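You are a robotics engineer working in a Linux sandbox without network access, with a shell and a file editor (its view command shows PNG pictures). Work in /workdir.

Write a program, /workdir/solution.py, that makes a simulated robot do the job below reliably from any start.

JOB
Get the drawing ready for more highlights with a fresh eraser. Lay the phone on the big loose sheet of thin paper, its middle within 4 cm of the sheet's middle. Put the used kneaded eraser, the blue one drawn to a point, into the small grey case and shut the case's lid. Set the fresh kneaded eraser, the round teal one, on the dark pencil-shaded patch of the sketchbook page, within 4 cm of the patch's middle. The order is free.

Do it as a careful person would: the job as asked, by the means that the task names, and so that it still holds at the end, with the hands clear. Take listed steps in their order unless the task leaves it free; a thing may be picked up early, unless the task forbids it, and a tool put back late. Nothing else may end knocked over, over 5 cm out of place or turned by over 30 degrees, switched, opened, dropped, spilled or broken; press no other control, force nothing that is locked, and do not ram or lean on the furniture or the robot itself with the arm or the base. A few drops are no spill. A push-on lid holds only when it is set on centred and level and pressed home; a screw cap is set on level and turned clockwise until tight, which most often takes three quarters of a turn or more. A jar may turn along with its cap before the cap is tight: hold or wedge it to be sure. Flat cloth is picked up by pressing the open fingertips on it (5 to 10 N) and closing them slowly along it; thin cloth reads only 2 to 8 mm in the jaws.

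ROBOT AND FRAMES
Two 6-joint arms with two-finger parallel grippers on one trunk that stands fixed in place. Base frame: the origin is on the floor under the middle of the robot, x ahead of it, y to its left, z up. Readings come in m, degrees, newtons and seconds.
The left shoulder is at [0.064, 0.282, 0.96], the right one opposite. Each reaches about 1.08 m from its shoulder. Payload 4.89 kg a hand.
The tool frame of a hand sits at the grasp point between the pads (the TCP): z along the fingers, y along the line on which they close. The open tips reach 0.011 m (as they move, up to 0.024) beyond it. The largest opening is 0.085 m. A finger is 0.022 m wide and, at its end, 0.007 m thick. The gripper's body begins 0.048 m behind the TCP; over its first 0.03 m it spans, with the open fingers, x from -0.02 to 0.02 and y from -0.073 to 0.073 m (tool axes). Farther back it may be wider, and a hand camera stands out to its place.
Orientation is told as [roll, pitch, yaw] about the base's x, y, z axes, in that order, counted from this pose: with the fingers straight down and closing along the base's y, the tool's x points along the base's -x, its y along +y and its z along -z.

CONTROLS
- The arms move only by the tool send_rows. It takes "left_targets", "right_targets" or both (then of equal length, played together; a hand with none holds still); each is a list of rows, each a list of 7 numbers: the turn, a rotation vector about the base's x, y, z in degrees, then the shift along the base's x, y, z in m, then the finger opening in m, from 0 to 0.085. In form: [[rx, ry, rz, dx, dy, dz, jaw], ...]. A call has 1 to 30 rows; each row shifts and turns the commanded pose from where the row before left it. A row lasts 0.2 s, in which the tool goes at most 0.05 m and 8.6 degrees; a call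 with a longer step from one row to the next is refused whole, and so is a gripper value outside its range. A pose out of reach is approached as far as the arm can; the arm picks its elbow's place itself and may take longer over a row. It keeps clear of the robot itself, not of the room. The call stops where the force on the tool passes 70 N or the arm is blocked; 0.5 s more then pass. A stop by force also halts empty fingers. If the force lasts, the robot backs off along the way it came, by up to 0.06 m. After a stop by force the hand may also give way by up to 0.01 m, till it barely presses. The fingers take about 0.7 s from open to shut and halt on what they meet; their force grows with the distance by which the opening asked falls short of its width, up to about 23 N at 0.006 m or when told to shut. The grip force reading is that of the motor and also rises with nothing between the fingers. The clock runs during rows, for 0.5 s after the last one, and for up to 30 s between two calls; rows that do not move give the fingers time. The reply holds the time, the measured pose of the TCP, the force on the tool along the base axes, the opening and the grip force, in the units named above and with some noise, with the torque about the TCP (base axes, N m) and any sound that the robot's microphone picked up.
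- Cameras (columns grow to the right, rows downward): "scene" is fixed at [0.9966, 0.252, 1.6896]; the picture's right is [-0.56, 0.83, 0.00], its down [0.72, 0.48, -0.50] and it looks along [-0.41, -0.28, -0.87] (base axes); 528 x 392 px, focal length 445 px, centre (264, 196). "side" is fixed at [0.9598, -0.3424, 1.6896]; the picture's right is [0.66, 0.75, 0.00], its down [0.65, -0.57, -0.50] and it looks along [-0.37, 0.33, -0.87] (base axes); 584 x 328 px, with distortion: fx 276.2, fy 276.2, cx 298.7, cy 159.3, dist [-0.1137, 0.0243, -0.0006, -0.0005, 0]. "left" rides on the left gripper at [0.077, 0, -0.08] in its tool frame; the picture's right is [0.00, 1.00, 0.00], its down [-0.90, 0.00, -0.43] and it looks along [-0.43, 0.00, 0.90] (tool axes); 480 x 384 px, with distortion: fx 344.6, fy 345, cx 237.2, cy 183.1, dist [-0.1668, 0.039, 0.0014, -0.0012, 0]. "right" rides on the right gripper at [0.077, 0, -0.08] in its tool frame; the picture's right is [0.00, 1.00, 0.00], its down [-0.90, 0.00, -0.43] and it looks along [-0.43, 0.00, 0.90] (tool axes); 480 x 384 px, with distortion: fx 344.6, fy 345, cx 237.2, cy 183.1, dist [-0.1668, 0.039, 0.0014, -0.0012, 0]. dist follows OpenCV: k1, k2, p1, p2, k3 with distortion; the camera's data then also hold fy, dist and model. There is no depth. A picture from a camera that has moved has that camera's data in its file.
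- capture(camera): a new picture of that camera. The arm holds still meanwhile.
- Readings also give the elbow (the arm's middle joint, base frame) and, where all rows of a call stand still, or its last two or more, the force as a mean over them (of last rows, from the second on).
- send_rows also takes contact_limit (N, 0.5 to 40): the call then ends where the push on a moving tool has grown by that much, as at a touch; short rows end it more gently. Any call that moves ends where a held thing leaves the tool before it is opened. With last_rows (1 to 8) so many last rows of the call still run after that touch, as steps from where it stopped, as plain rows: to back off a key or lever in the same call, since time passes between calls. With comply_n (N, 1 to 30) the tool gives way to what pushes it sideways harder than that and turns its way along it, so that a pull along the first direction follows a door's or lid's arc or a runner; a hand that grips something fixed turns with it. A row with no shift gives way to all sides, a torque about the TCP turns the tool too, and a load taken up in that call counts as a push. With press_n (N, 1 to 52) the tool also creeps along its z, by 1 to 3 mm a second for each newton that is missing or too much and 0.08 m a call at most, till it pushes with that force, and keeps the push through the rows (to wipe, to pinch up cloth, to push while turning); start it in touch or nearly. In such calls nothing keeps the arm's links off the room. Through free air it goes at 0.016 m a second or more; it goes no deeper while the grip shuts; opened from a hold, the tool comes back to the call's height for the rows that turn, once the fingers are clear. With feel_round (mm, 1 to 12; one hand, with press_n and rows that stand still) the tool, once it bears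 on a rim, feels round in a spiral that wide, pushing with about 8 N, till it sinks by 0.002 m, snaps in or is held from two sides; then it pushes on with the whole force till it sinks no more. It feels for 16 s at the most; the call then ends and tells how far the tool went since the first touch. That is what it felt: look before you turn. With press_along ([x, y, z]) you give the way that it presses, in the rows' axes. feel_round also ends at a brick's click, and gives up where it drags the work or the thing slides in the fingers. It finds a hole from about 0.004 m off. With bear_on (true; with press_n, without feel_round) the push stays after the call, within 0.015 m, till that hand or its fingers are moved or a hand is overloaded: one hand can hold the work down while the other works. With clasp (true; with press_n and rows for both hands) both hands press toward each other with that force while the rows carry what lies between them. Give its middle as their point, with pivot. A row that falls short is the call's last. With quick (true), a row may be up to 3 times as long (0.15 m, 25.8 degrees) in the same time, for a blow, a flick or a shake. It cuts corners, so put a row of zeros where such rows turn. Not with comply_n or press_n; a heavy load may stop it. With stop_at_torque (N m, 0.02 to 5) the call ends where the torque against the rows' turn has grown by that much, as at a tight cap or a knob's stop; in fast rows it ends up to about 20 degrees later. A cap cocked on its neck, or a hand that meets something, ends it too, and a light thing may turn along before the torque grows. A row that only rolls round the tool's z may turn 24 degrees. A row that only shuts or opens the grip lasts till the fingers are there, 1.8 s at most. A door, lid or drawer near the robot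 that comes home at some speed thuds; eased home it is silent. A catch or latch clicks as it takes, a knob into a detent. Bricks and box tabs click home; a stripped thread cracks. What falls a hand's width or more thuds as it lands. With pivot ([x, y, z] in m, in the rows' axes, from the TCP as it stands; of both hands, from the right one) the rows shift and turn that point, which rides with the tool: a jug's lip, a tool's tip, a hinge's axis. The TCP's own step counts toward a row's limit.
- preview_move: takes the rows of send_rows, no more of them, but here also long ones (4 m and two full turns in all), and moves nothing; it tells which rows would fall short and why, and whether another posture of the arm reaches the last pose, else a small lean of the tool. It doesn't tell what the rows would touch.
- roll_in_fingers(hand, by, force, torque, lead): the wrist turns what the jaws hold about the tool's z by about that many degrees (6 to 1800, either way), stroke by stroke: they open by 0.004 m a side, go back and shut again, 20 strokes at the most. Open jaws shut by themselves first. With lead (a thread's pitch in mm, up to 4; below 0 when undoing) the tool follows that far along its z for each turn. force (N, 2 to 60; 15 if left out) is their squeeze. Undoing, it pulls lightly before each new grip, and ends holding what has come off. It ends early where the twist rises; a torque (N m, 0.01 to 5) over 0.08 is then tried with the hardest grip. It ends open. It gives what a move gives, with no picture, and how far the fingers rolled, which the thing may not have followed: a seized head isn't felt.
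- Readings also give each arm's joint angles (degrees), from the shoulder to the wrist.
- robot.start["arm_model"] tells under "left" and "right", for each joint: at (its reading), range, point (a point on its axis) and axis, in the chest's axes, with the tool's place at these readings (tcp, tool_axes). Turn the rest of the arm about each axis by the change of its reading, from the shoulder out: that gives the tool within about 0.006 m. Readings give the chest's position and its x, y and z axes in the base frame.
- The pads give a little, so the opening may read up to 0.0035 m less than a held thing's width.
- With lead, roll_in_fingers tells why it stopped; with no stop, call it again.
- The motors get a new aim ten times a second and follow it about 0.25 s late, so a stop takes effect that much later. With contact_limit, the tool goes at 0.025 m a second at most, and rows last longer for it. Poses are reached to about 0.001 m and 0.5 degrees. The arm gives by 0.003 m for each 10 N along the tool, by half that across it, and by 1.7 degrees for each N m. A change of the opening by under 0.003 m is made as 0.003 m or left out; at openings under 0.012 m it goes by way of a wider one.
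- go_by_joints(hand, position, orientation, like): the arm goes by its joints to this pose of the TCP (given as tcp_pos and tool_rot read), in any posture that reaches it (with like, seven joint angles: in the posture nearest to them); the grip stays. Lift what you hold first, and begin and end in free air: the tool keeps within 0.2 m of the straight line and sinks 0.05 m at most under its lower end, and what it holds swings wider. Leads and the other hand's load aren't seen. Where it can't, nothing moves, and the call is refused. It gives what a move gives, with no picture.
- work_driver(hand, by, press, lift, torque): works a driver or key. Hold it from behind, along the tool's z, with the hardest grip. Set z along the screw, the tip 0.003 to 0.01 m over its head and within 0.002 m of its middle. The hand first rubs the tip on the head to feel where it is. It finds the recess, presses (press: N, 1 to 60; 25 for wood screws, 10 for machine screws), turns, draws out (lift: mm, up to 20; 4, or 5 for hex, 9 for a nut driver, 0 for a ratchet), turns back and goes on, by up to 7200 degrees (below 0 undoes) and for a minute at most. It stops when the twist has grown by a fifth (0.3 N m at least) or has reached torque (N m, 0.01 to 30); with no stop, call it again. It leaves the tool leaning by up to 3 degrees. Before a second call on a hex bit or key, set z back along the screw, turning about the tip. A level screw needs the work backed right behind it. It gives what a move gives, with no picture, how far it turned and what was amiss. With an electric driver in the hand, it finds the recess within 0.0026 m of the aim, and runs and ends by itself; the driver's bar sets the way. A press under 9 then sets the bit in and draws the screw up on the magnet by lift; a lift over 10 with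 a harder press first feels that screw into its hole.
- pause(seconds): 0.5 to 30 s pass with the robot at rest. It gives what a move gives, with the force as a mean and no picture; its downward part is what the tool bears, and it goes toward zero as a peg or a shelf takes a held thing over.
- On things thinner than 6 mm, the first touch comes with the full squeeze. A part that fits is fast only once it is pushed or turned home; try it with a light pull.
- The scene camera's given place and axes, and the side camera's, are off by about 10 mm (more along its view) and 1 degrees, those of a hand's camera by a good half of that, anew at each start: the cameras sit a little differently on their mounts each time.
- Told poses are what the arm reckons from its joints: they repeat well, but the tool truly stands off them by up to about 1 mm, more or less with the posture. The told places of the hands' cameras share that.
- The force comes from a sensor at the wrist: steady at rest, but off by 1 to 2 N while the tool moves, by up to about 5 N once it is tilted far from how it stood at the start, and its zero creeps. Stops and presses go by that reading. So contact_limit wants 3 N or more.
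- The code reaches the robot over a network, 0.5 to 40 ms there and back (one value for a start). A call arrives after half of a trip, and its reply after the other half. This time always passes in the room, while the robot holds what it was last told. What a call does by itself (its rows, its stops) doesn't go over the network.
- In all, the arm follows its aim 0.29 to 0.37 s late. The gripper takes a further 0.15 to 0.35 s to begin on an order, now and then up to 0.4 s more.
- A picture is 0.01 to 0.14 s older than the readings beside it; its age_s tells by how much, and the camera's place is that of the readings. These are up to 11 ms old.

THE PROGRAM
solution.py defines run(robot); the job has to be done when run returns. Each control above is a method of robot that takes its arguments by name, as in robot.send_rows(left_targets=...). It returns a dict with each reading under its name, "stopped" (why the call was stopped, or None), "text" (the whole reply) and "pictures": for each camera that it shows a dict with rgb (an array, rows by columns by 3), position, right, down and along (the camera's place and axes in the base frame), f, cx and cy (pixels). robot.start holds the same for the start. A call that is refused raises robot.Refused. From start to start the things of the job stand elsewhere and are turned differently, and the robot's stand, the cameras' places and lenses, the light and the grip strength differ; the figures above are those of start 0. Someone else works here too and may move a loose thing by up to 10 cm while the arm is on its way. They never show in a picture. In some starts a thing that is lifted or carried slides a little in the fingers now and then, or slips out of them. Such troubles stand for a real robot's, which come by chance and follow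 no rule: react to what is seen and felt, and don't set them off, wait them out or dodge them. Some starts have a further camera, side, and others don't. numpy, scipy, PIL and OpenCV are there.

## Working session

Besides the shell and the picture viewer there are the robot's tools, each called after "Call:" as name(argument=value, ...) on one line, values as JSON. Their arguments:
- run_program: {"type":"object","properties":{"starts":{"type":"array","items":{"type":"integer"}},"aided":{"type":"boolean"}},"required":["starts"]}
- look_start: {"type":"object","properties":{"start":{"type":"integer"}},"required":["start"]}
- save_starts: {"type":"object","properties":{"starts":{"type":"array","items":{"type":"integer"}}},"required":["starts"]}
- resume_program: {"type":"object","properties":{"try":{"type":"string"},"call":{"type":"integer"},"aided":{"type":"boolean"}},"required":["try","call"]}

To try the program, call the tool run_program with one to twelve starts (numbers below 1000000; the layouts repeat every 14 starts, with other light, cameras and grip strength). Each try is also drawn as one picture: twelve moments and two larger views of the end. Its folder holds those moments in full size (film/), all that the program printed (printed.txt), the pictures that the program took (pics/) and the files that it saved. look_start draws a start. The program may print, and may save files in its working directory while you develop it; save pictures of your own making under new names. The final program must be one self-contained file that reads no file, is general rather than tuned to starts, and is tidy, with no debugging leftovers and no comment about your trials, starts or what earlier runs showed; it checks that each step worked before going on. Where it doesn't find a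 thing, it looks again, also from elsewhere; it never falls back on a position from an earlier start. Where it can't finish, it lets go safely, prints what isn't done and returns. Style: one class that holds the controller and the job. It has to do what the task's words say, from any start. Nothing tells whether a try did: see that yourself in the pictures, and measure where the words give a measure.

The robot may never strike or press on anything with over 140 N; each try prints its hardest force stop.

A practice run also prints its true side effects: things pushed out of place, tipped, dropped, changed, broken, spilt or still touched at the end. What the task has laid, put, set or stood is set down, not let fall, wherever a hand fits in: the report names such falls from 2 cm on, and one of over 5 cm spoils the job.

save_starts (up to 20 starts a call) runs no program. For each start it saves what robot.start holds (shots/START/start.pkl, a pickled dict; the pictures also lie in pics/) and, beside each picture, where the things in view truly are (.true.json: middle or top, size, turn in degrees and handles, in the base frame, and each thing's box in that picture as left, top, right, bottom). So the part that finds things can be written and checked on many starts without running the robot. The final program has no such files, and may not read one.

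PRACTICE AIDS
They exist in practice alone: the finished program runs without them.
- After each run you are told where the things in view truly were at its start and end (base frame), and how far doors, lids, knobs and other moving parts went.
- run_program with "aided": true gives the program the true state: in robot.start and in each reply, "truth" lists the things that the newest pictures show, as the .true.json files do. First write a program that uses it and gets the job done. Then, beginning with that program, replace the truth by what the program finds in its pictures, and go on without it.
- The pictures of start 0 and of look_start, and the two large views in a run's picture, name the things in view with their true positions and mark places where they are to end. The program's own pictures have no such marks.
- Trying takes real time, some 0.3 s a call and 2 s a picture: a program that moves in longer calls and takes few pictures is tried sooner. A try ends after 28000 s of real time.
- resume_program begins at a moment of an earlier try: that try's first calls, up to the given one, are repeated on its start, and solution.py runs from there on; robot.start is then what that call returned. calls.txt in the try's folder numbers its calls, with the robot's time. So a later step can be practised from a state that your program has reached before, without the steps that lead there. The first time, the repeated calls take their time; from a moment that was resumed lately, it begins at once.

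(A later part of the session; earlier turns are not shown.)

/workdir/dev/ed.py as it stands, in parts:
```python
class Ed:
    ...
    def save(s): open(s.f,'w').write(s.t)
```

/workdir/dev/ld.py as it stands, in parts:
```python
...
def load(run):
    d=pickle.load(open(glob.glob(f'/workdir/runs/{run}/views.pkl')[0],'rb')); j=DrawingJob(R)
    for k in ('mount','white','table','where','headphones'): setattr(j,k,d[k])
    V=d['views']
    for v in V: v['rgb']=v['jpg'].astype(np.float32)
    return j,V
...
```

```bash
cd /workdir; cat solution.py
```

```text
"""Shuts the used eraser in its case, lays the phone on the loose sheet and sets the fresh eraser on the shaded patch.

Lengths are in metres and angles in degrees. A hand's pose is [x, y, z, lean about x, lean about y, yaw];
a thing's pose is [x, y, yaw], and the case's has the angle of its lid as a fourth number.
"""
import cv2
import numpy as np
from scipy.optimize import least_squares
from scipy.spatial.transform import Rotation

# The robot.
HANDS = ("left", "right")
FINGERS_DOWN = np.diag([-1.0, 1.0, -1.0])
CAMERA_PLACE = np.array([0.077, 0.0, -0.08])
CAMERA_SIGHT = np.array([-0.43, 0.0, 0.903])
WIDE_OPEN = 0.085
MOST_ROWS = 30
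REST = {"left": np.array([0.45, 0.55, 1.05, 0, 0, 0]), "right": np.array([0.45, -0.55, 1.05, 0, 0, 0])}

# Heights of the fingertips over the table: above all that stands on it, and just above the low things.
HIGH = 0.088
LOW = 0.043

# The things.
TABLE = 0.76
PAPER = 0.005
SHEET = (0.438, 0.277)
PATCH = np.array([(-0.096, -0.028), (0.099, -0.028), (0.095, -0.010), (0.085, 0.008), (0.069, 0.024),
                  (0.051, 0.035), (0.035, 0.040), (-0.053, 0.040), (-0.069, 0.022), (-0.084, 0.002)])
PHONE = (0.161, 0.0775, 0.012)
CASE = (0.063, 0.053, 0.026)
CASE_INSIDE = np.array([0.058, 0.048])
HINGE = np.array([0.027, 0.027])
LID_LENGTH = 0.0585
LID_OPEN = 120.0
HEADPHONES_RADIUS = 0.1

# For each eraser: the range of its tint and its least blueness; its usual tint, length and width, and their
# spread; the opening with which the fingers come round it, and the one at which they first try it.
ERASERS = {
    "used eraser": {"tints": (0.18, 0.55), "blue": -0.3, "usual": (0.26, 0.044, 0.023),
                    "spread": (0.03, 0.005, 0.004), "opening": 0.045, "squeeze": 0.019},
    "fresh eraser": {"tints": (0.31, 0.9), "blue": -0.58, "usual": (0.45, 0.031, 0.026),
                     "spread": (0.05, 0.004, 0.004), "opening": 0.05, "squeeze": 0.0255},
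}
# The outline of the used eraser as the fingers usually hold it, its point toward +x.
HELD_OUTLINE = np.array([(0.028, 0), (0.018, 0.006), (-0.018, 0.007), (-0.022, 0), (-0.018, -0.007), (0.018, -0.006)])
# The way of the fingertips that shut the lid: how far behind the case's middle, and how high over the table.
LID_PUSH = ((0.08, HIGH), (0.08, 0.066), (0.068, 0.066), (0.053, 0.073), (0.038, 0.075), (0.022, 0.069),
            (0.009, 0.06), (-0.002, 0.048), (-0.008, 0.038), (-0.01, 0.034), (-0.01, 0.018))
# The share of its outline that a picture must bear out before a thing counts as seen.
LEAST_FIT = {"sheet": 0.65, "patch": 0.75, "phone": 0.5, "case": 0.62}
# From how far a thing is looked at.
VIEW_RANGE = {"sheet": 0.45, "patch": 0.3, "phone": 0.25, "case": 0.24, "used eraser": 0.22, "fresh eraser": 0.22}
WORK_AREA = (np.array([0.6, 0.0]), 0.42)
ATTEMPTS = 6


class DrawingJob:
    """The controller of both arms, the reading of their cameras, and the job."""

    def __init__(self, robot):
        self.robot = robot
        self.state = dict(robot.start)
        chest, axes = np.array(robot.start["chest position"]), np.array(robot.start["chest axes"])
        arms = robot.start["arm_model"]
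        self.foot = {hand: (chest + arms[hand]["point"][0] @ axes)[:2] for hand in HANDS}
        self.yaw_senses = {hand: np.round(arms[hand]["axis"])[:, 2] * [1, 0, 0, 0, 0, 0, 1] for hand in HANDS}
        self.jaw = {hand: WIDE_OPEN for hand in HANDS}
        self.hand = "right"
        self.load = None
        self.taken_from = None
        self.mount = {hand: np.zeros(6) for hand in HANDS}
        self.white = {}
        self.table = TABLE
        self.surveys = 0
        self.view = None
        self.where = {}
        self.doubted = {}
        self.headphones = None
        self.stowed = False
        self.lid_pushed = False
        self.lid_pressed = False

    # ---------------------------------------------------------------- geometry

    @staticmethod
    def turn(yaw, size=3):
        return Rotation.from_euler("z", yaw, degrees=True).as_matrix()[:size, :size]

    @staticmethod
    def nearest(angle, near, period=360):
        """The angle, give or take whole periods, that lies closest to another."""
        return near + (angle - near + period / 2) % period - period / 2

    @staticmethod
    def apart(a, b):
        return float(np.linalg.norm(np.asarray(a)[:2] - np.asarray(b)[:2]))

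    @staticmethod
    def tip_reach(opening):
        """How far the fingertips stand beyond the TCP at this opening."""
        return 0.011 + 0.0575 * (np.sqrt(1 - (0.643 - (WIDE_OPEN - opening) / 0.115) ** 2) - 0.766)

    def tool_axes(self, pose):
        lean = Rotation.from_rotvec([pose[3], pose[4], 0], degrees=True).as_matrix()
        return lean @ self.turn(pose[5]) @ FINGERS_DOWN

    def pose(self, hand=None):
        """The measured pose of a hand, its yaw counted on as far as the wrist has rolled."""
        hand = hand or self.hand
        axes = Rotation.from_euler("xyz", self.state[f"{hand}_tool_rot"], degrees=True).as_matrix()
        swing = np.cross([0, 0, 1], axes[:, 2])
        lean = swing * np.arccos(min(axes[2, 2], 1)) / max(np.linalg.norm(swing), 1e-9)
        level = Rotation.from_rotvec(lean).as_matrix().T @ axes
        rolled = self.yaw_senses[hand] @ self.state[f"{hand}_joint angles"]
        yaw = self.nearest(np.degrees(np.arctan2(level[1, 0], level[0, 0])), rolled)
        return np.r_[self.state[f"{hand}_tcp_pos"], np.degrees(lean[:2]), yaw]

    def tip_height(self, pose):
        """The height over the table of the lowest corner of the working hand's fingertips."""
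        opening = self.jaw[self.hand]
        up = self.tool_axes(pose)[2]
        drop = -up[2] * self.tip_reach(opening) + abs(up[0]) * 0.011 + abs(up[1]) * (opening / 2 + 0.007)
        return pose[2] - drop - self.table

    def at_height(self, pose, height):
        return pose + [0, 0, height - self.tip_height(pose), 0, 0, 0]

    def bearing(self, point):
        """The direction in which the working arm stretches to a point."""
        x, y = np.asarray(point)[:2] - self.foot[self.hand]
        return np.degrees(np.arctan2(y, x))

    def aimed(self, spot, distance, yaw, pitch):
        """The pose of a hand whose camera looks at a spot on the table."""
        pose = np.r_[0, 0, 0, self.turn(yaw, 2) @ [0, pitch], yaw]
        pose[:3] = np.r_[spot[:2], self.table] - self.tool_axes(pose) @ (CAMERA_SIGHT * distance + CAMERA_PLACE)
        return pose

    # ------------------------------------------------------------------ motion

    def rows(self, hand, path, step, swing=7.0):
        poses = [self.pose(hand)]
        for goal in path:
            gap = goal - poses[-1]
            count = int(np.ceil(max(np.linalg.norm(gap[:3]) / step, np.linalg.norm(gap[3:]) / swing, 1)))
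            poses.extend(np.linspace(poses[-1], goal, count + 1)[1:])
        turns = [Rotation.from_matrix(self.tool_axes(b) @ self.tool_axes(a).T) for a, b in zip(poses, poses[1:])]
        return [np.r_[turn.as_rotvec(degrees=True), shift[:3], self.jaw[hand]].tolist()
                for turn, shift in zip(turns, np.diff(poses, axis=0))]

    def send(self, rows, rest=0, **options):
        """Plays each hand's rows and then some still ones. Returns why the robot stopped, if it did."""
        count = max(map(len, rows.values())) + rest
        rows = {hand: own + [[0.0] * 6 + [self.jaw[hand]]] * (count - len(own)) for hand, own in rows.items()}
        for first in range(0, count, MOST_ROWS):
            targets = {f"{hand}_targets": own[first:first + MOST_ROWS] for hand, own in rows.items()}
            self.state.update(self.robot.send_rows(**targets, **options))
            if self.state["stopped"]:
                break
        return self.state["stopped"]

    def slipped(self):
        return bool(self.load) and "left the tool" in str(self.state["stopped"])

    def check_arrival(self, hand, goal):
        if np.linalg.norm(self.pose(hand)[:3] - goal[:3]) > 0.006:
            raise RuntimeError(f"the {hand} hand fell short of its goal")

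    def travel(self, paths, step=0.04):
        """Moves hands along their paths through free air and checks that they arrive."""
        stopped = self.send({hand: self.rows(hand, path, step) for hand, path in paths.items()}, rest=2)
        if stopped:
            raise RuntimeError(stopped)
        for hand, path in paths.items():
            self.check_arrival(hand, path[-1])

    def move(self, *path, step=0.04):
        self.travel({self.hand: path}, step)

    def feel(self, *path, force=3.0, step=0.003):
        """Moves the working hand slowly until it touches something. Returns whether it did."""
        stopped = self.send({self.hand: self.rows(self.hand, path, step)}, contact_limit=force)
        if self.slipped():
            raise RuntimeError(stopped)
        if not stopped:
            self.check_arrival(self.hand, path[-1])
        return bool(stopped)

    def grip(self, opening):
        self.jaw[self.hand] = float(opening)
        self.send({self.hand: []}, rest=4)

    def settled_grip(self):
        """The force of the fingers once what they hold has had time to give way."""
        return np.mean([self.robot.pause(seconds=wait)[f"{self.hand}_grasp_force"] for wait in (1.5, 0.5, 0.5)])

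    def rise(self, height=HIGH, step=0.02):
        if self.tip_height(self.pose()) < height - 0.003:
            self.move(self.at_height(self.pose(), height), step=step)

    def reachable(self, *path):
        """Whether the working hand can follow a path, with some of its wrist's roll to spare at both ends."""
        roll = np.array([0, 0, 0, 0, 0, 12])
        path = [path[0] + roll, path[0] - roll, *path, path[-1] + roll, path[-1] - roll]
        reply = self.robot.preview_move(**{f"{self.hand}_targets": self.rows(self.hand, path, 0.12, 30)})
        return f"{self.hand} hand would fall short" not in reply

    def upright(self, spot, yaw):
        """A pose over a spot, leaning outward no more than the arm's reach demands."""
        outward = self.turn(self.bearing(spot), 2)
        for lean in range(0, 31, 5):
            pose = self.at_height(np.r_[spot[:2], 0, outward @ [0, -lean], yaw], HIGH)
            beyond = pose + np.r_[outward @ [0.015, 0], 0, 0, 0, 0]
            if self.reachable(beyond, self.at_height(beyond, 0)):
                return pose
        raise RuntimeError("the place is out of reach")

    def route(self, start, goal, room):
        """Points on a short way over the table that keeps this much room from the headphones."""
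        offsets = np.linspace(-0.2, 0.2, 11)
        bends = [(start[:2] + goal[:2]) / 2 + [x, y] for x in offsets for y in offsets]
        count = int(self.apart(start, goal) / 0.05) + 1

        def way(bend):
            return np.vstack([np.linspace(start[:2], bend, count + 1), np.linspace(bend, goal[:2], count + 1)[1:]])

        def cost(points):
            length = np.sum(np.diff(points, axis=0) ** 2) * count
            if self.headphones is None:
                return length
            overlap = HEADPHONES_RADIUS + room - np.linalg.norm(points - self.headphones, axis=1)
            return length + 20 * np.mean(np.maximum(overlap, 0))

        points = min(map(way, bends), key=cost)
        return np.c_[points, np.linspace(start[2:], goal[2:], len(points))][1:]

    def park(self):
        self.rise()
        self.jaw[self.hand] = WIDE_OPEN
        if np.linalg.norm(self.pose()[:3] - REST[self.hand][:3]) > 0.01:
            self.move(REST[self.hand])

    def choose_hand(self, *names):
        """Keeps to the working hand unless these things lie too far out for it."""
        def strain(hand):
            stretches = [self.apart(self.foot[hand], self.where[name]) for name in names if name in self.where]
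            return max(stretches + [0.87]), hand != self.hand

        best = min(HANDS, key=strain)
        if best != self.hand:
            self.park()
            self.hand = best

    # ----------------------------------------------------------------- cameras

    def capture(self, hand):
        picture = self.robot.capture(camera=hand)["pictures"][hand]
        axes = np.array([picture[key] for key in ("right", "down", "along")], float).T
        lens = [[picture["f"], 0, picture["cx"]], [0, picture.get("fy", picture["f"]), picture["cy"]], [0, 0, 1]]
        return {"hand": hand, "rgb": picture["rgb"].astype(np.float32), "place": np.array(picture["position"], float),
                "axes": Rotation.from_matrix(axes).as_matrix(), "lens": np.array(lens, float),
                "dist": np.array(picture.get("dist", np.zeros(5)), float),
                "pose": self.pose(hand), "opening": self.state[f"{hand}_width"], "load": self.load}

    def look(self):
        self.view = self.develop(self.capture(self.hand))
        return self.view

    def look_at(self, spot, distance, yaw):
        """Looks at a spot from as nearly overhead as the working arm can."""
        self.rise()
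        if not self.load:
            self.jaw[self.hand] = WIDE_OPEN
        choices = [(yaw, 20), (yaw, 8)] + [(self.bearing(spot), pitch) for pitch in (20, 8, -4, -16, -28)]
        for choice in choices:
            pose = self.aimed(spot, distance, *choice)
            pose = self.at_height(pose, max(self.tip_height(pose), HIGH))
            if self.reachable(pose):
                self.move(pose)
                break
        return self.look()

    def look_with_both(self, poses):
        self.travel({hand: [poses[hand]] for hand in HANDS})
        return [self.capture(hand) for hand in HANDS]

    def camera(self, view, mount=None):
        """The camera's place and axes, corrected for how it sits on its mount."""
        mount = self.mount[view["hand"]] if mount is None else mount
        return view["place"] + view["axes"] @ mount[3:], view["axes"] @ Rotation.from_rotvec(mount[:3]).as_matrix()

    def project(self, view, points):
        place, axes = self.camera(view)
        local = (np.asarray(points) - place) @ axes
        depth = np.maximum(local[..., 2], 1e-3)
        x, y = np.clip(local[..., 0] / depth, -2, 2), np.clip(local[..., 1] / depth, -2, 2)
        k1, k2, p1, p2, k3 = view["dist"]
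        r2 = x * x + y * y
        gain = 1 + r2 * (k1 + r2 * (k2 + r2 * k3))
        u = x * gain + 2 * p1 * x * y + p2 * (r2 + 2 * x * x)
        v = y * gain + p1 * (r2 + 2 * y * y) + 2 * p2 * x * y
        lens = view["lens"]
        return np.stack([lens[0, 0] * u + lens[0, 2], lens[1, 1] * v + lens[1, 2]], -1)

    @staticmethod
    def rays(view, pixels):
        flat = cv2.undistortPointsIter(np.asarray(pixels, float).reshape(-1, 1, 2), view["lens"], view["dist"],
                                       None, None, (cv2.TERM_CRITERIA_COUNT, 20, 0)).reshape(-1, 2)
        return np.c_[flat, np.ones(len(flat))]

    @staticmethod
    def on_level(camera, rays, z):
        """Where a camera's rays meet a level plane."""
        place, axes = camera
        ways = rays @ axes.T
< truncated lines 318-731 >
...n HANDS:
            self.white.setdefault(hand, self.white_of([view for view in views if view["hand"] == hand]))
        views = [self.develop(view) for view in views]
        self.headphones = self.fit_headphones(views)
        return all([self.detect(name, views, *WORK_AREA) for name in names])

    @staticmethod
    def white_of(views):
        """The colour in which a camera shows white paper."""
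        colours = np.vstack([cv2.blur(view["rgb"], (5, 5))[::4, ::4].reshape(-1, 3) for view in views])
        greys = colours[(colours.min(1) > 0.62 * colours.max(1)) & (colours.max(1) > 60) & (colours.max(1) < 245)]
        greys = greys[greys[:, 1] >= np.percentile(greys[:, 1], 65)]
        return np.median(greys / greys[:, 1:2], 0) * np.median(greys[:, 1])

    def look_closely(self, name):
        """Looks at a thing where it was last seen, and once more if it lies off that. Returns whether it showed."""
        for _ in range(3):
            last = self.where[name]
            yaw = self.bearing(last)
            if name in ("phone", "used eraser"):
                yaw = self.nearest(last[2], yaw, 180)
            if not self.detect(name, [self.look_at(last, VIEW_RANGE[name], yaw)], last, 0.13):
                return False
            if self.apart(self.where[name], last) < 0.025:
                return True
        return False

    def find(self, name):
        """A thing's pose from a close look, sought from farther off and then over the whole table if need be."""
        if name in self.where:
            if self.look_closely(name):
                return self.where[name]
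            last = self.where[name]
            for swing in (35, -35):
                view = self.look_at(last, VIEW_RANGE[name] + 0.12, self.bearing(last) + swing)
                if self.detect(name, [view], last, 0.22) and self.look_closely(name):
                    return self.where[name]
        if not self.load and self.survey(name) and self.look_closely(name):
            return self.where[name]
        raise RuntimeError(f"the {name} is nowhere to be seen")

    def unmoved(self, name):
        """Whether a new picture, from where the hand is, still shows a thing where it was last seen.

        The fingers and their shadow can spoil that picture, so its doubt no longer counts
        once a close look has found the thing in the same place again.
        """
        view, last = self.look(), self.where[name]
        if name in ERASERS:
            shown = self.shows_eraser(name, last, 0.014)
        else:
            pose, fit = self.refine(name, [view], last, (0.004, 0.002))
            slack = 0.012 if name == "phone" else 0.006
            shown = fit > 0.35 and self.apart(pose, last) < slack and abs(pose[2] - last[2]) < 5
        doubted = self.doubted.get(name, last)
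        if shown or (doubted is not last and self.apart(doubted, last) < 0.003):
            return True
        self.doubted[name] = last
        return False

    # ---------------------------------------------------------------- handling

    def reach_round(self, name, spot, yaw, opening, closed):
        """Lowers the open fingers round a thing, feels for the surface and backs off far enough to close them."""
        self.jaw[self.hand] = opening
        above = self.upright(spot, yaw)
        self.move(above, self.at_height(above, LOW), step=0.02)
        if not self.unmoved(name):
            raise RuntimeError(f"the {name} has been moved")
        if not self.feel(self.at_height(above, -0.004), force=4.0) or self.tip_height(self.pose()) > PAPER + 0.004:
            raise RuntimeError(f"the fingers did not come down beside the {name}")
        above[2] = self.pose()[2] + self.tip_reach(closed) - self.tip_reach(opening) + 0.002
        self.move(above)
        if not self.unmoved(name):
            raise RuntimeError(f"the {name} is not between the fingers")
        self.load, self.taken_from = name, above

    def holding(self):
        """Whether the load is still in the fingers: the phone by its width, an eraser by sight or by the squeeze."""
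        if self.load == "phone":
            return abs(self.state[f"{self.hand}_width"] - PHONE[1]) < 0.004
        pose = self.look()["pose"]
        return self.shows_eraser(self.load, pose, self.tip_height(pose) + 0.01) or self.settled_grip() > 0.6

    def carrying_height(self):
        return 0.03 if self.load == "phone" else LOW

    def lift(self):
        self.rise(self.carrying_height(), step=0.008)
        if not self.holding():
            raise RuntimeError(f"the {self.load} did not come up")

    def take_phone(self):
        """Takes the phone by its long sides, a little off its middle so as to spare the keys."""
        phone = self.find("phone")
        spot = phone[:2] + self.turn(phone[2], 2) @ [-0.012, 0]
        self.reach_round("phone", spot, self.nearest(phone[2], self.bearing(spot), 180), WIDE_OPEN, PHONE[1])
        self.grip(PHONE[1] - 0.007)
        self.lift()

    def take_eraser(self, name, attempt):
        """Takes an eraser across its length, squeezing the soft stuff no further than it takes to hold it.

        The fingers make no step under 3 mm, so each narrower grip is reached from a wider one.
        """
        eraser = self.find(name)
        yaw = eraser[2] if name == "used eraser" else self.bearing(eraser) + 60 * attempt
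        opening, widest = ERASERS[name]["opening"] - 0.002 * attempt, ERASERS[name]["squeeze"]
        self.reach_round(name, eraser, self.nearest(yaw, self.bearing(eraser), 180), opening, widest)
        for squeeze in np.arange(widest, 0.0095, -0.0015):
            self.grip(squeeze + 0.005)
            self.grip(squeeze)
            if self.settled_grip() > 1.0:
                break
        self.lift()

    def carry(self, goal):
        """Carries the load low over the table, round the headphones, and higher only near the case's open lid."""
        room, step = (0.09, 0.02) if self.load == "phone" else (0.05, 0.035)
        low = self.carrying_height()

        def height(pose):
            if self.lid_pushed or "case" not in self.where:
                return low
            return np.interp(self.apart(pose, self.where["case"]), (0.11, 0.17), (HIGH, low))

        self.rise(height(self.pose()))
        self.move(*[self.at_height(pose, height(pose)) for pose in self.route(self.pose(), goal, room)], step=step)

    def release(self):
        """Opens the fingers, for the used eraser no wider than the case allows, and draws them up."""
        gap = 0.005 if self.load == "used eraser" else 0.015
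        self.where[self.load] = np.r_[self.pose()[:2], self.pose()[5]]
        self.load = None
        self.grip(min(self.jaw[self.hand] + gap, WIDE_OPEN))
        self.rise(LOW, step=0.005)
        self.rise()

    def set_down(self):
        """Lowers the load until it rests, and lets go."""
        self.feel(self.at_height(self.pose(), -0.002))
        self.release()

    def recover(self, carry_back):
        """After a mishap, sets down whatever the hand may still hold and lifts the hand clear."""
        if self.slipped():
            self.release()
        elif self.load:
            if carry_back:
                self.carry(self.taken_from)
            self.set_down()
        self.rise()

    # ----------------------------------------------------------------- the job

    def eraser_stowed(self):
        """Whether the used eraser lies in the case, or lay in it when the lid was pushed."""
        if not self.lid_pushed:
            self.choose_hand("used eraser", "case")
            case = self.find("case")
            floor = np.stack(np.meshgrid(np.arange(-26, 27), np.arange(-21, 22), [0]), -1)[:, :, 0] / 1000
            pixels = self.project(self.view, floor @ self.turn(case[2]).T + [case[0], case[1], self.table + 0.014])
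            tint = self.sample(cv2.GaussianBlur(self.putty("used eraser", self.view)[1], (0, 0), 1.5), pixels)
            self.stowed = bool(np.percentile(tint, 85) > 0.215)
        return self.stowed

    def way_into_case(self, outline):
        """The pose over the case that leaves the held eraser and the fingers most room from its walls."""
        case = self.where["case"]
        reach = self.jaw[self.hand] / 2 + 0.014
        points = np.vstack([outline, [(x, y) for x in (-0.0085, 0.0085) for y in (-reach, reach)]])
        choices = []
        for twist in np.r_[48:68:2, 114:134:2, 228:248:2, 294:314:2]:
            turned = points @ self.turn(twist, 2).T
            room = np.min(CASE_INSIDE - np.ptp(turned, axis=0)) / 2
            spot = case[:2] - self.turn(case[2], 2) @ (turned.min(0) + turned.max(0)) / 2
            yaw = self.nearest(case[2] + twist, self.bearing(case))
            awkward = 0.003 * (twist > 180) + 0.01 * (abs(yaw - self.bearing(case)) > 140)
            detour = 0.00001 * abs(yaw - self.pose()[5])
            choices.append((awkward + detour - room, self.at_height(np.r_[spot, 0, 0, 0, yaw], HIGH)))
        for _, pose in sorted(choices, key=lambda choice: choice[0]):
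            if self.reachable(pose, self.at_height(pose, 0)):
                return pose
        raise RuntimeError("the case is out of reach")

    def stow_eraser(self, attempt):
        """Takes the used eraser to the case and sets it on the case's floor."""
        self.take_eraser("used eraser", attempt)
        self.carry(self.way_into_case(self.held_outline()))
        for retry in range(4):
            if retry or not self.unmoved("case"):
                self.find("case")
            above = self.way_into_case(self.held_outline())
            self.move(above, self.at_height(above, LOW), step=0.02)
            if not self.unmoved("case"):
                continue
            self.feel(self.at_height(above, -0.003))
            if self.tip_height(self.pose()) < 0.013:
                self.move(self.pose() + [0, 0, 0.001, 0, 0, 0])
                self.release()
                return
        raise RuntimeError("the used eraser would not go into the case")

    def lid_shut(self):
        """Whether the lid has been felt to lie on the rim and is seen to stay there."""
        self.choose_hand("case")
        return self.find("case")[3] < 10 and self.lid_pressed

    def case_slid(self):
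        """Whether a new picture, from where the hand is, shows the case away from where it stood."""
        last = self.where["case"]
        return self.detect("case", [self.look()], last, 0.05) and self.apart(self.where["case"], last) > 0.008

    def shut_lid(self, attempt):
        """Pushes the lid over from behind with the closed fingertips, along its arc, and eases it onto the rim."""
        case = self.where["case"]
        self.jaw[self.hand] = 0.0
        for askew in sorted(range(-160, 181, 20), key=abs):
            yaw = self.nearest(case[2] + 90 + askew, self.bearing(case))
            path = [self.at_height(np.r_[case[:2] + self.turn(case[2], 2) @ [0, behind], 0, 0, 0, yaw], height)
                    for behind, height in LID_PUSH]
            if self.reachable(*path):
                break
        else:
            raise RuntimeError("the lid is out of reach")
        self.move(path[0])
        if self.feel(path[1], force=4.0, step=0.005) or (abs(askew) <= 60 and not self.unmoved("case")):
            raise RuntimeError("the fingers did not get behind the lid")
        self.lid_pushed, self.lid_pressed = True, False
        if self.feel(*path[2:5], force=4.0, step=0.005) or self.case_slid():
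            raise RuntimeError("the lid did not come upright")
        if self.feel(*path[5:-1], force=4.0, step=0.005) and self.tip_height(self.pose()) > LOW:
            raise RuntimeError("the lid stuck on its way down")
        touched = self.feel(path[-1], force=4.0, step=0.0005)
        self.lid_pressed = touched and -0.003 < self.tip_height(self.pose()) - CASE[2] < PAPER + 0.003
        self.rise()

    def phone_laid(self):
        """Whether the phone lies in the middle of the sheet."""
        self.choose_hand("phone", "sheet")
        sheet = self.find("sheet")
        return self.detect("phone", [self.view], sheet, 0.2) and self.apart(self.where["phone"], sheet) < 0.025

    def lay_phone(self, attempt):
        self.take_phone()
        offset = self.pose()[:2] - self.where["phone"][:2]
        self.carry(self.upright(self.where["sheet"][:2] + offset, self.pose()[5]))
        self.set_down()

    def eraser_set(self):
        """Whether the fresh eraser sits in the middle of the shaded patch."""
        self.choose_hand("fresh eraser", "patch")
        middle = self.find("patch")
        seen = self.detect("fresh eraser", [self.view], middle, 0.12)
        return seen and self.apart(self.where["fresh eraser"], middle) < 0.02

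    def set_eraser(self, attempt):
        self.take_eraser("fresh eraser", attempt)
        self.carry(self.upright(self.where["patch"], self.bearing(self.where["patch"])))
        self.set_down()

    def tried(self, action, *arguments):
        """What an action returns; or None, with the hand empty and clear, if it went wrong."""
        troubles = (RuntimeError, ValueError, cv2.error, self.robot.Refused)
        try:
            return action(*arguments)
        except troubles as trouble:
            print(f"Setback: {trouble}")
        for carry_back in (True, False):
            try:
                return self.recover(carry_back)
            except troubles as trouble:
                print(f"Setback while getting clear: {trouble}")
        return None

    def prepare(self):
        self.calibrate()
        self.survey(*VIEW_RANGE)
        return True

    def run(self):
        """Works at each step until it is seen to be done, and goes over them all until none needs more."""
        steps = {"the used eraser is not in the case": (self.eraser_stowed, self.stow_eraser),
                 "the case's lid is not shut": (self.lid_shut, self.shut_lid),
                 "the phone is not in the middle of the sheet": (self.phone_laid, self.lay_phone),
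                 "the fresh eraser is not on the shaded patch": (self.eraser_set, self.set_eraser)}
        done, attempts = dict.fromkeys(steps, False), dict.fromkeys(steps, 0)
        busy = self.tried(self.prepare) or self.tried(self.prepare)
        while busy:
            busy = False
            for lack, (check, action) in steps.items():
                if action == self.shut_lid and not self.stowed:
                    continue
                while not (seen := self.tried(check)) and attempts[lack] < ATTEMPTS:
                    if seen is not None:
                        self.tried(action, attempts[lack])
                    attempts[lack] += 1
                    busy = True
                done[lack] = bool(seen)
        self.tried(self.park)
        lacking = [lack for lack in steps if not done[lack]]
        print("Not done: " + "; ".join(lacking) + "." if lacking else "All done.")


def run(robot):
    DrawingJob(robot).run()
```

```bash
cd /workdir; head -20 runs/039_start423/calls.txt; for s in 423 430 436; do echo == $s; grep -n -i -B6 -A8 "left the tool\|stopped" runs/039_start$s/calls.txt | cut -c1-220 | head -60; done; ls runs/039_start423/pics | head -100
```

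```text
1 3.1 s send_rows
2 3.1 s capture
3 3.1 s capture
4 4.8 s send_rows
5 4.8 s capture
6 4.9 s capture
7 7.3 s send_rows
8 7.4 s capture
9 7.4 s capture
10 9.9 s send_rows
11 9.9 s capture
12 9.9 s capture
13 14.8 s send_rows
14 14.8 s capture
15 14.8 s capture
16 17.5 s send_rows
17 17.5 s capture
18 17.6 s capture
19 26.7 s send_rows
20 26.7 s capture
== 423
== 430
== 436
000_left.json
000_left.png
000_right.json
000_right.png
000_scene.json
000_scene.png
000_side.json
000_side.png
002_left.json
002_left.png
003_right.json
003_right.png
005_left.json
005_left.png
006_right.json
006_right.png
009_left.json
009_left.png
010_right.json
010_right.png
012_left.json
012_left.png
013_right.json
013_right.png
016_left.json
016_left.png
017_right.json
017_right.png
019_left.json
019_left.png
020_right.json
020_right.png
023_left.json
023_left.png
024_right.json
024_right.png
026_left.json
026_left.png
027_right.json
027_right.png
033_right.json
033_right.png
036_right.json
036_right.png
040_right.json
040_right.png
043_right.json
043_right.png
052_right.json
052_right.png
056_right.json
056_right.png
059_right.json
059_right.png
070_right.json
070_right.png
073_right.json
073_right.png
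078_right.json
078_right.png
080_right.json
080_right.png
089_right.json
089_right.png
093_right.json
093_right.png
097_right.json
097_right.png
100_right.json
100_right.png
104_right.json
104_right.png
116_right.json
116_right.png
120_right.json
120_right.png
123_right.json
123_right.png
127_right.json
127_right.png
141_right.json
141_right.png
150_left.json
150_left.png
154_left.json
154_left.png
157_left.json
157_left.png
161_left.json
161_left.png
169_left.json
169_left.png
182_right.json
182_right.png
185_right.json
185_right.png
189_right.json
189_right.png
192_right.json
192_right.png
```

```bash
cd /workdir; cat > /tmp/m.py <<'E'
import sys,glob,json,os
from PIL import Image,ImageDraw
for s in (423,430,436):
    fs=sorted(glob.glob(f'runs/039_start{s}/pics/*.png'))
    fs=[f for f in fs if int(os.path.basename(f)[:3])>=33]
    W,H=240,192
    n=8
    im=Image.new('RGB',(W*n,H*((len(fs)+n-1)//n)))
    for i,f in enumerate(fs):
        p=Image.open(f).convert('RGB').resize((W,H))
        j=json.load(open(f[:-4]+'.json'))
        pos=j.get('position')
        d=ImageDraw.Draw(p); d.rectangle((0,0,W,12),fill='black'); d.text((2,0),os.path.basename(f)[:-4]+' '+' '.join(f'{v:.3f}' for v in pos),fill='yellow')
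        im.paste(p,((i%n)*W,(i//n)*H))
    im.save(f'/tmp/m{s}.png')
E
python3 /tmp/m.py; for s in 423 430 436; do echo == $s; sed -n '75,150p' runs/039_start$s/calls.txt | tr '\n' ';'; echo; done
```

```text
== 423
75 109.4 s preview_move;76 112.2 s send_rows;77 112.2 s capture;78 112.5 s preview_move;79 114.6 s send_rows;80 114.6 s capture;81 114.7 s preview_move;82 117.0 s send_rows;83 117.0 s capture;84 120.5 s send_rows;85 121.8 s send_rows;86 121.8 s capture;87 124.4 s send_rows;88 126.1 s send_rows;89 126.1 s preview_move;90 128.1 s send_rows;91 129.7 s send_rows;92 131.2 s send_rows;93 132.9 s send_rows;94 132.9 s preview_move;95 132.9 s preview_move;96 135.4 s send_rows;97 135.4 s capture;98 135.6 s preview_move;99 137.7 s send_rows;100 137.7 s capture;101 137.8 s preview_move;102 140.1 s send_rows;103 140.1 s capture;104 143.7 s send_rows;105 144.9 s send_rows;106 145.0 s capture;107 147.8 s send_rows;108 150.4 s send_rows;109 150.4 s preview_move;110 153.1 s send_rows;111 155.7 s send_rows;112 157.3 s send_rows;113 159.8 s send_rows;114 161.5 s send_rows;115 161.5 s preview_move;116 161.5 s preview_move;117 164.0 s send_rows;118 164.0 s capture;119 168.3 s send_rows;120 168.3 s preview_move;121 168.3 s preview_move;122 168.3 s preview_move;123 168.3 s preview_move;124 168.3 s preview_move;125 173.2 s send_rows;126 173.2 s capture;127 173.3 s preview_move;128 173.3 s preview_move;129 176.6 s send_rows;130 176.6 s capture;131 176.7 s preview_move;132 178.7 s send_rows;133 178.8 s capture;134 182.8 s send_rows;135 184.1 s send_rows;136 184.1 s capture;137 186.0 s send_rows;138 187.9 s send_rows;139 189.9 s pause;140 190.9 s pause;141 191.9 s pause;142 194.2 s send_rows;143 194.2 s capture;144 194.3 s preview_move;145 194.3 s preview_move;146 199.0 s send_rows;147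 202.6 s send_rows;148 204.5 s send_rows;149 207.2 s send_rows;150 208.8 s send_rows;
== 430
75 113.4 s preview_move;76 116.9 s send_rows;77 116.9 s capture;78 117.2 s preview_move;79 119.3 s send_rows;80 119.3 s capture;81 119.4 s preview_move;82 121.7 s send_rows;83 121.7 s capture;84 125.2 s send_rows;85 126.5 s send_rows;86 126.5 s capture;87 128.4 s send_rows;88 130.1 s send_rows;89 130.1 s preview_move;90 131.9 s send_rows;91 133.5 s send_rows;92 135.0 s send_rows;93 136.7 s send_rows;94 136.7 s preview_move;95 136.8 s preview_move;96 139.2 s send_rows;97 139.2 s capture;98 139.5 s preview_move;99 141.6 s send_rows;100 141.6 s capture;101 141.8 s preview_move;102 144.0 s send_rows;103 144.1 s capture;104 147.5 s send_rows;105 148.8 s send_rows;106 148.8 s capture;107 150.9 s send_rows;108 152.6 s send_rows;109 152.6 s preview_move;110 155.3 s send_rows;111 157.9 s send_rows;112 159.8 s send_rows;113 162.2 s send_rows;114 163.9 s send_rows;115 163.9 s preview_move;116 164.0 s preview_move;117 166.4 s send_rows;118 166.5 s capture;119 170.7 s send_rows;120 170.7 s preview_move;121 170.8 s preview_move;122 170.8 s preview_move;123 170.8 s preview_move;124 170.9 s preview_move;125 175.7 s send_rows;126 175.8 s capture;127 175.9 s preview_move;128 175.9 s preview_move;129 179.2 s send_rows;130 179.2 s capture;131 179.3 s preview_move;132 181.3 s send_rows;133 181.4 s capture;134 185.2 s send_rows;135 186.5 s send_rows;136 186.5 s capture;137 188.6 s send_rows;138 190.5 s send_rows;139 192.5 s pause;140 193.5 s pause;141 194.6 s pause;142 196.8 s send_rows;143 196.8 s capture;144 196.9 s preview_move;145 196.9 s preview_move;146 201.6 s send_rows;147 205.3 s send_rows;148 207.2 s send_rows;149 209.8 s send_rows;150 211.5 s send_rows;
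== 436
75 120.0 s capture;76 121.0 s preview_move;77 121.0 s preview_move;78 124.5 s send_rows;79 124.5 s capture;80 124.8 s preview_move;81 126.9 s send_rows;82 126.9 s capture;83 127.0 s preview_move;84 129.3 s send_rows;85 129.3 s capture;86 132.7 s send_rows;87 134.0 s send_rows;88 134.0 s capture;89 136.8 s send_rows;90 138.1 s send_rows;91 140.6 s send_rows;92 142.0 s send_rows;93 143.7 s send_rows;94 143.7 s preview_move;95 143.7 s preview_move;96 146.2 s send_rows;97 146.2 s capture;98 146.4 s preview_move;99 148.4 s send_rows;100 148.5 s capture;101 148.6 s preview_move;102 150.8 s send_rows;103 150.9 s capture;104 154.3 s send_rows;105 155.6 s send_rows;106 155.6 s capture;107 157.5 s send_rows;108 159.1 s send_rows;109 159.2 s preview_move;110 162.6 s send_rows;111 165.2 s send_rows;112 167.0 s send_rows;113 169.4 s send_rows;114 171.1 s send_rows;115 171.1 s preview_move;116 171.1 s preview_move;117 173.6 s send_rows;118 173.6 s capture;119 177.7 s send_rows;120 177.7 s preview_move;121 177.7 s preview_move;122 177.7 s preview_move;123 177.8 s preview_move;124 177.8 s preview_move;125 182.6 s send_rows;126 182.7 s capture;127 182.8 s preview_move;128 182.8 s preview_move;129 186.0 s send_rows;130 186.1 s capture;131 186.1 s preview_move;132 188.2 s send_rows;133 188.2 s capture;134 192.1 s send_rows;135 193.4 s send_rows;136 193.4 s capture;137 195.3 s send_rows;138 197.1 s send_rows;139 199.2 s pause;140 200.2 s pause;141 201.2 s pause;142 203.3 s send_rows;143 203.3 s capture;144 203.3 s preview_move;145 208.0 s send_rows;146 211.6 s send_rows;147 213.5 s send_rows;148 215.9 s send_rows;149 217.6 s send_rows;150 222.8 s send_rows;
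```

View /tmp/m423.png

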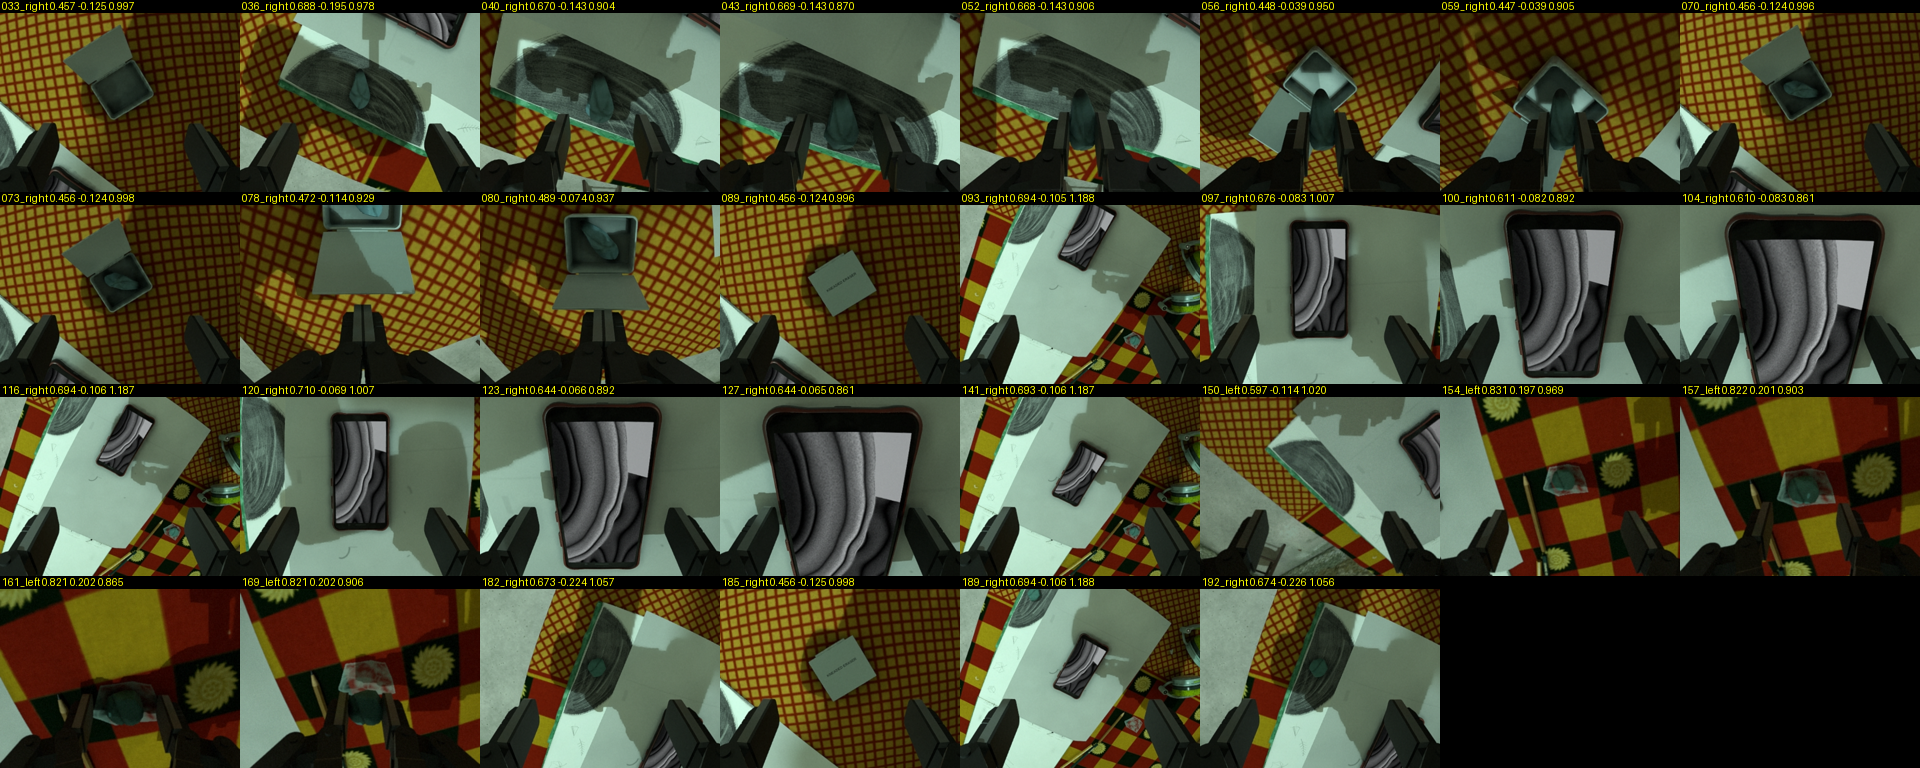

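View /tmp/m430.png

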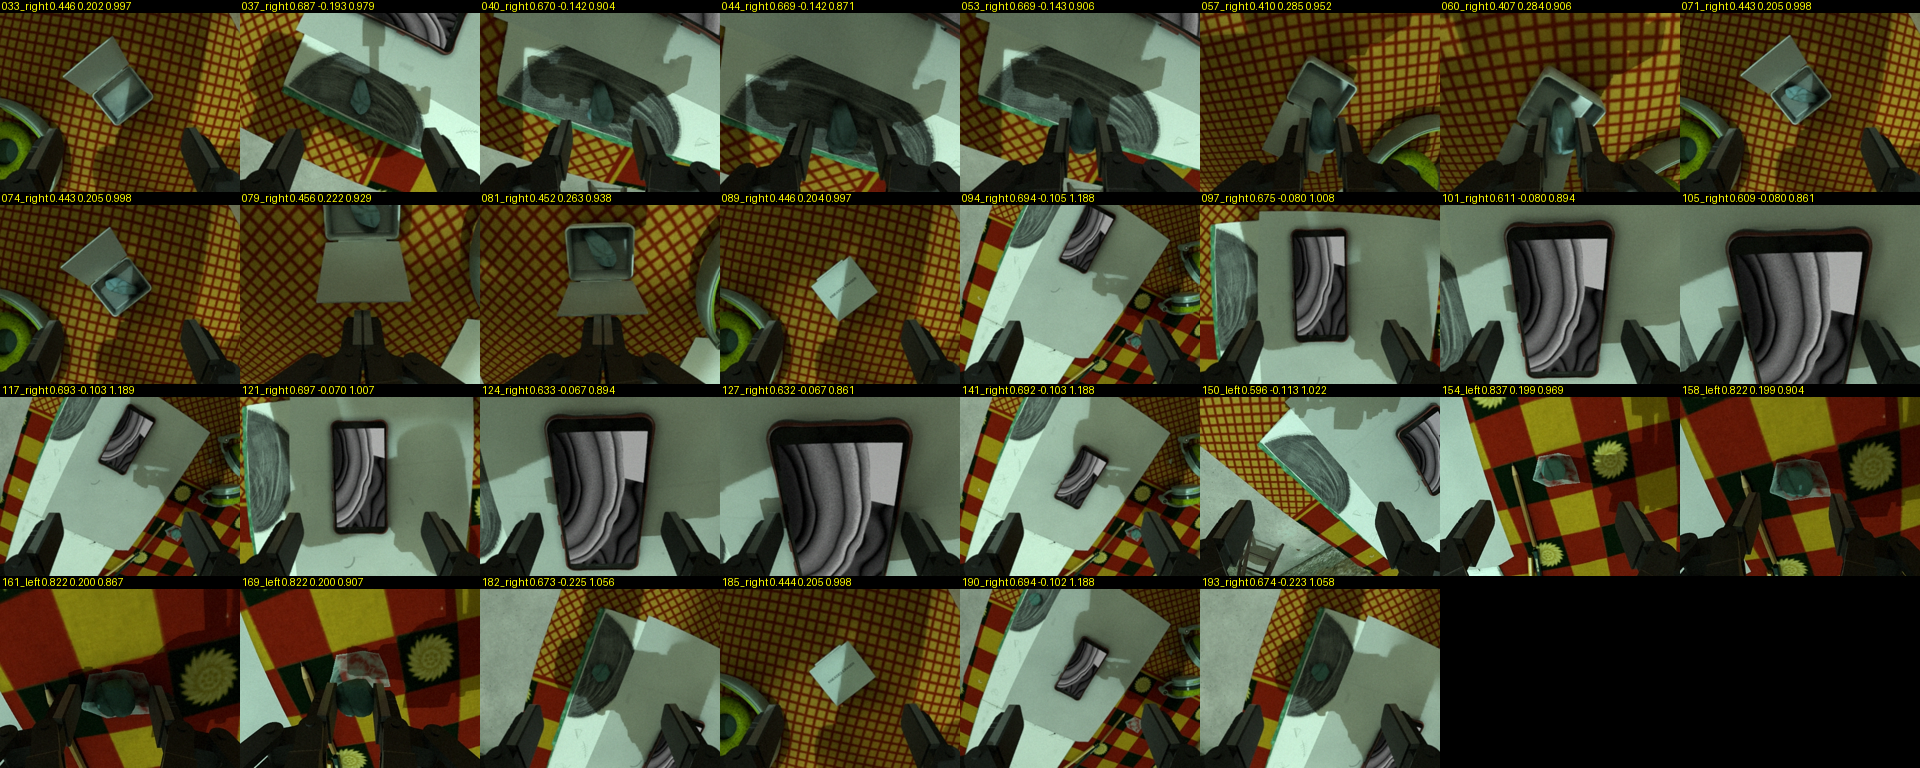

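View /tmp/m436.png

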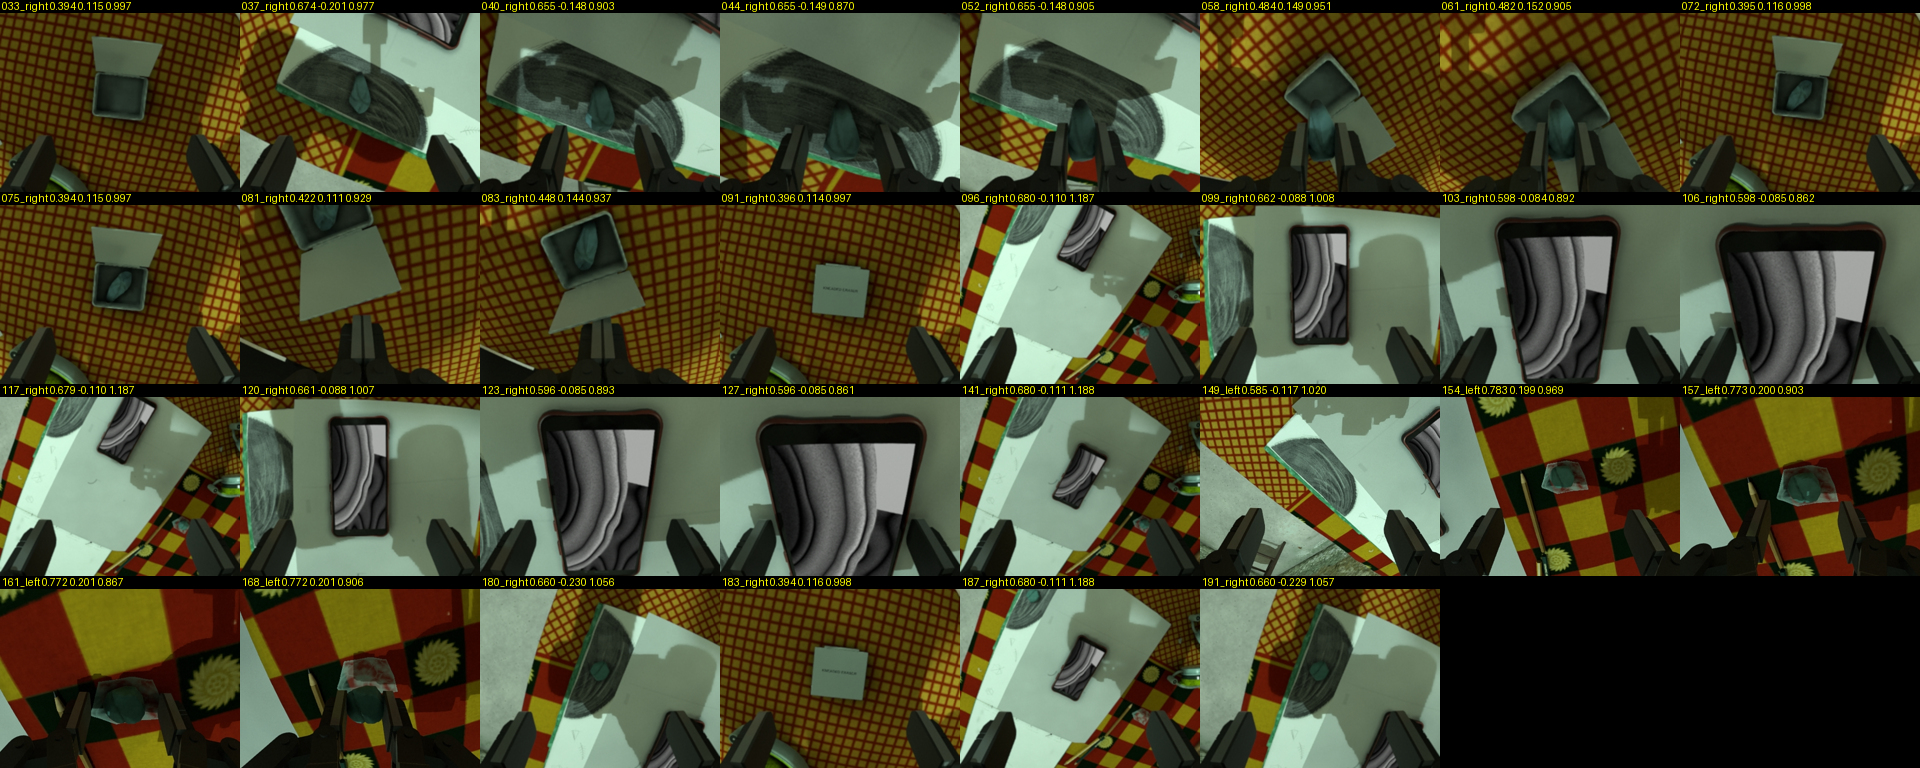

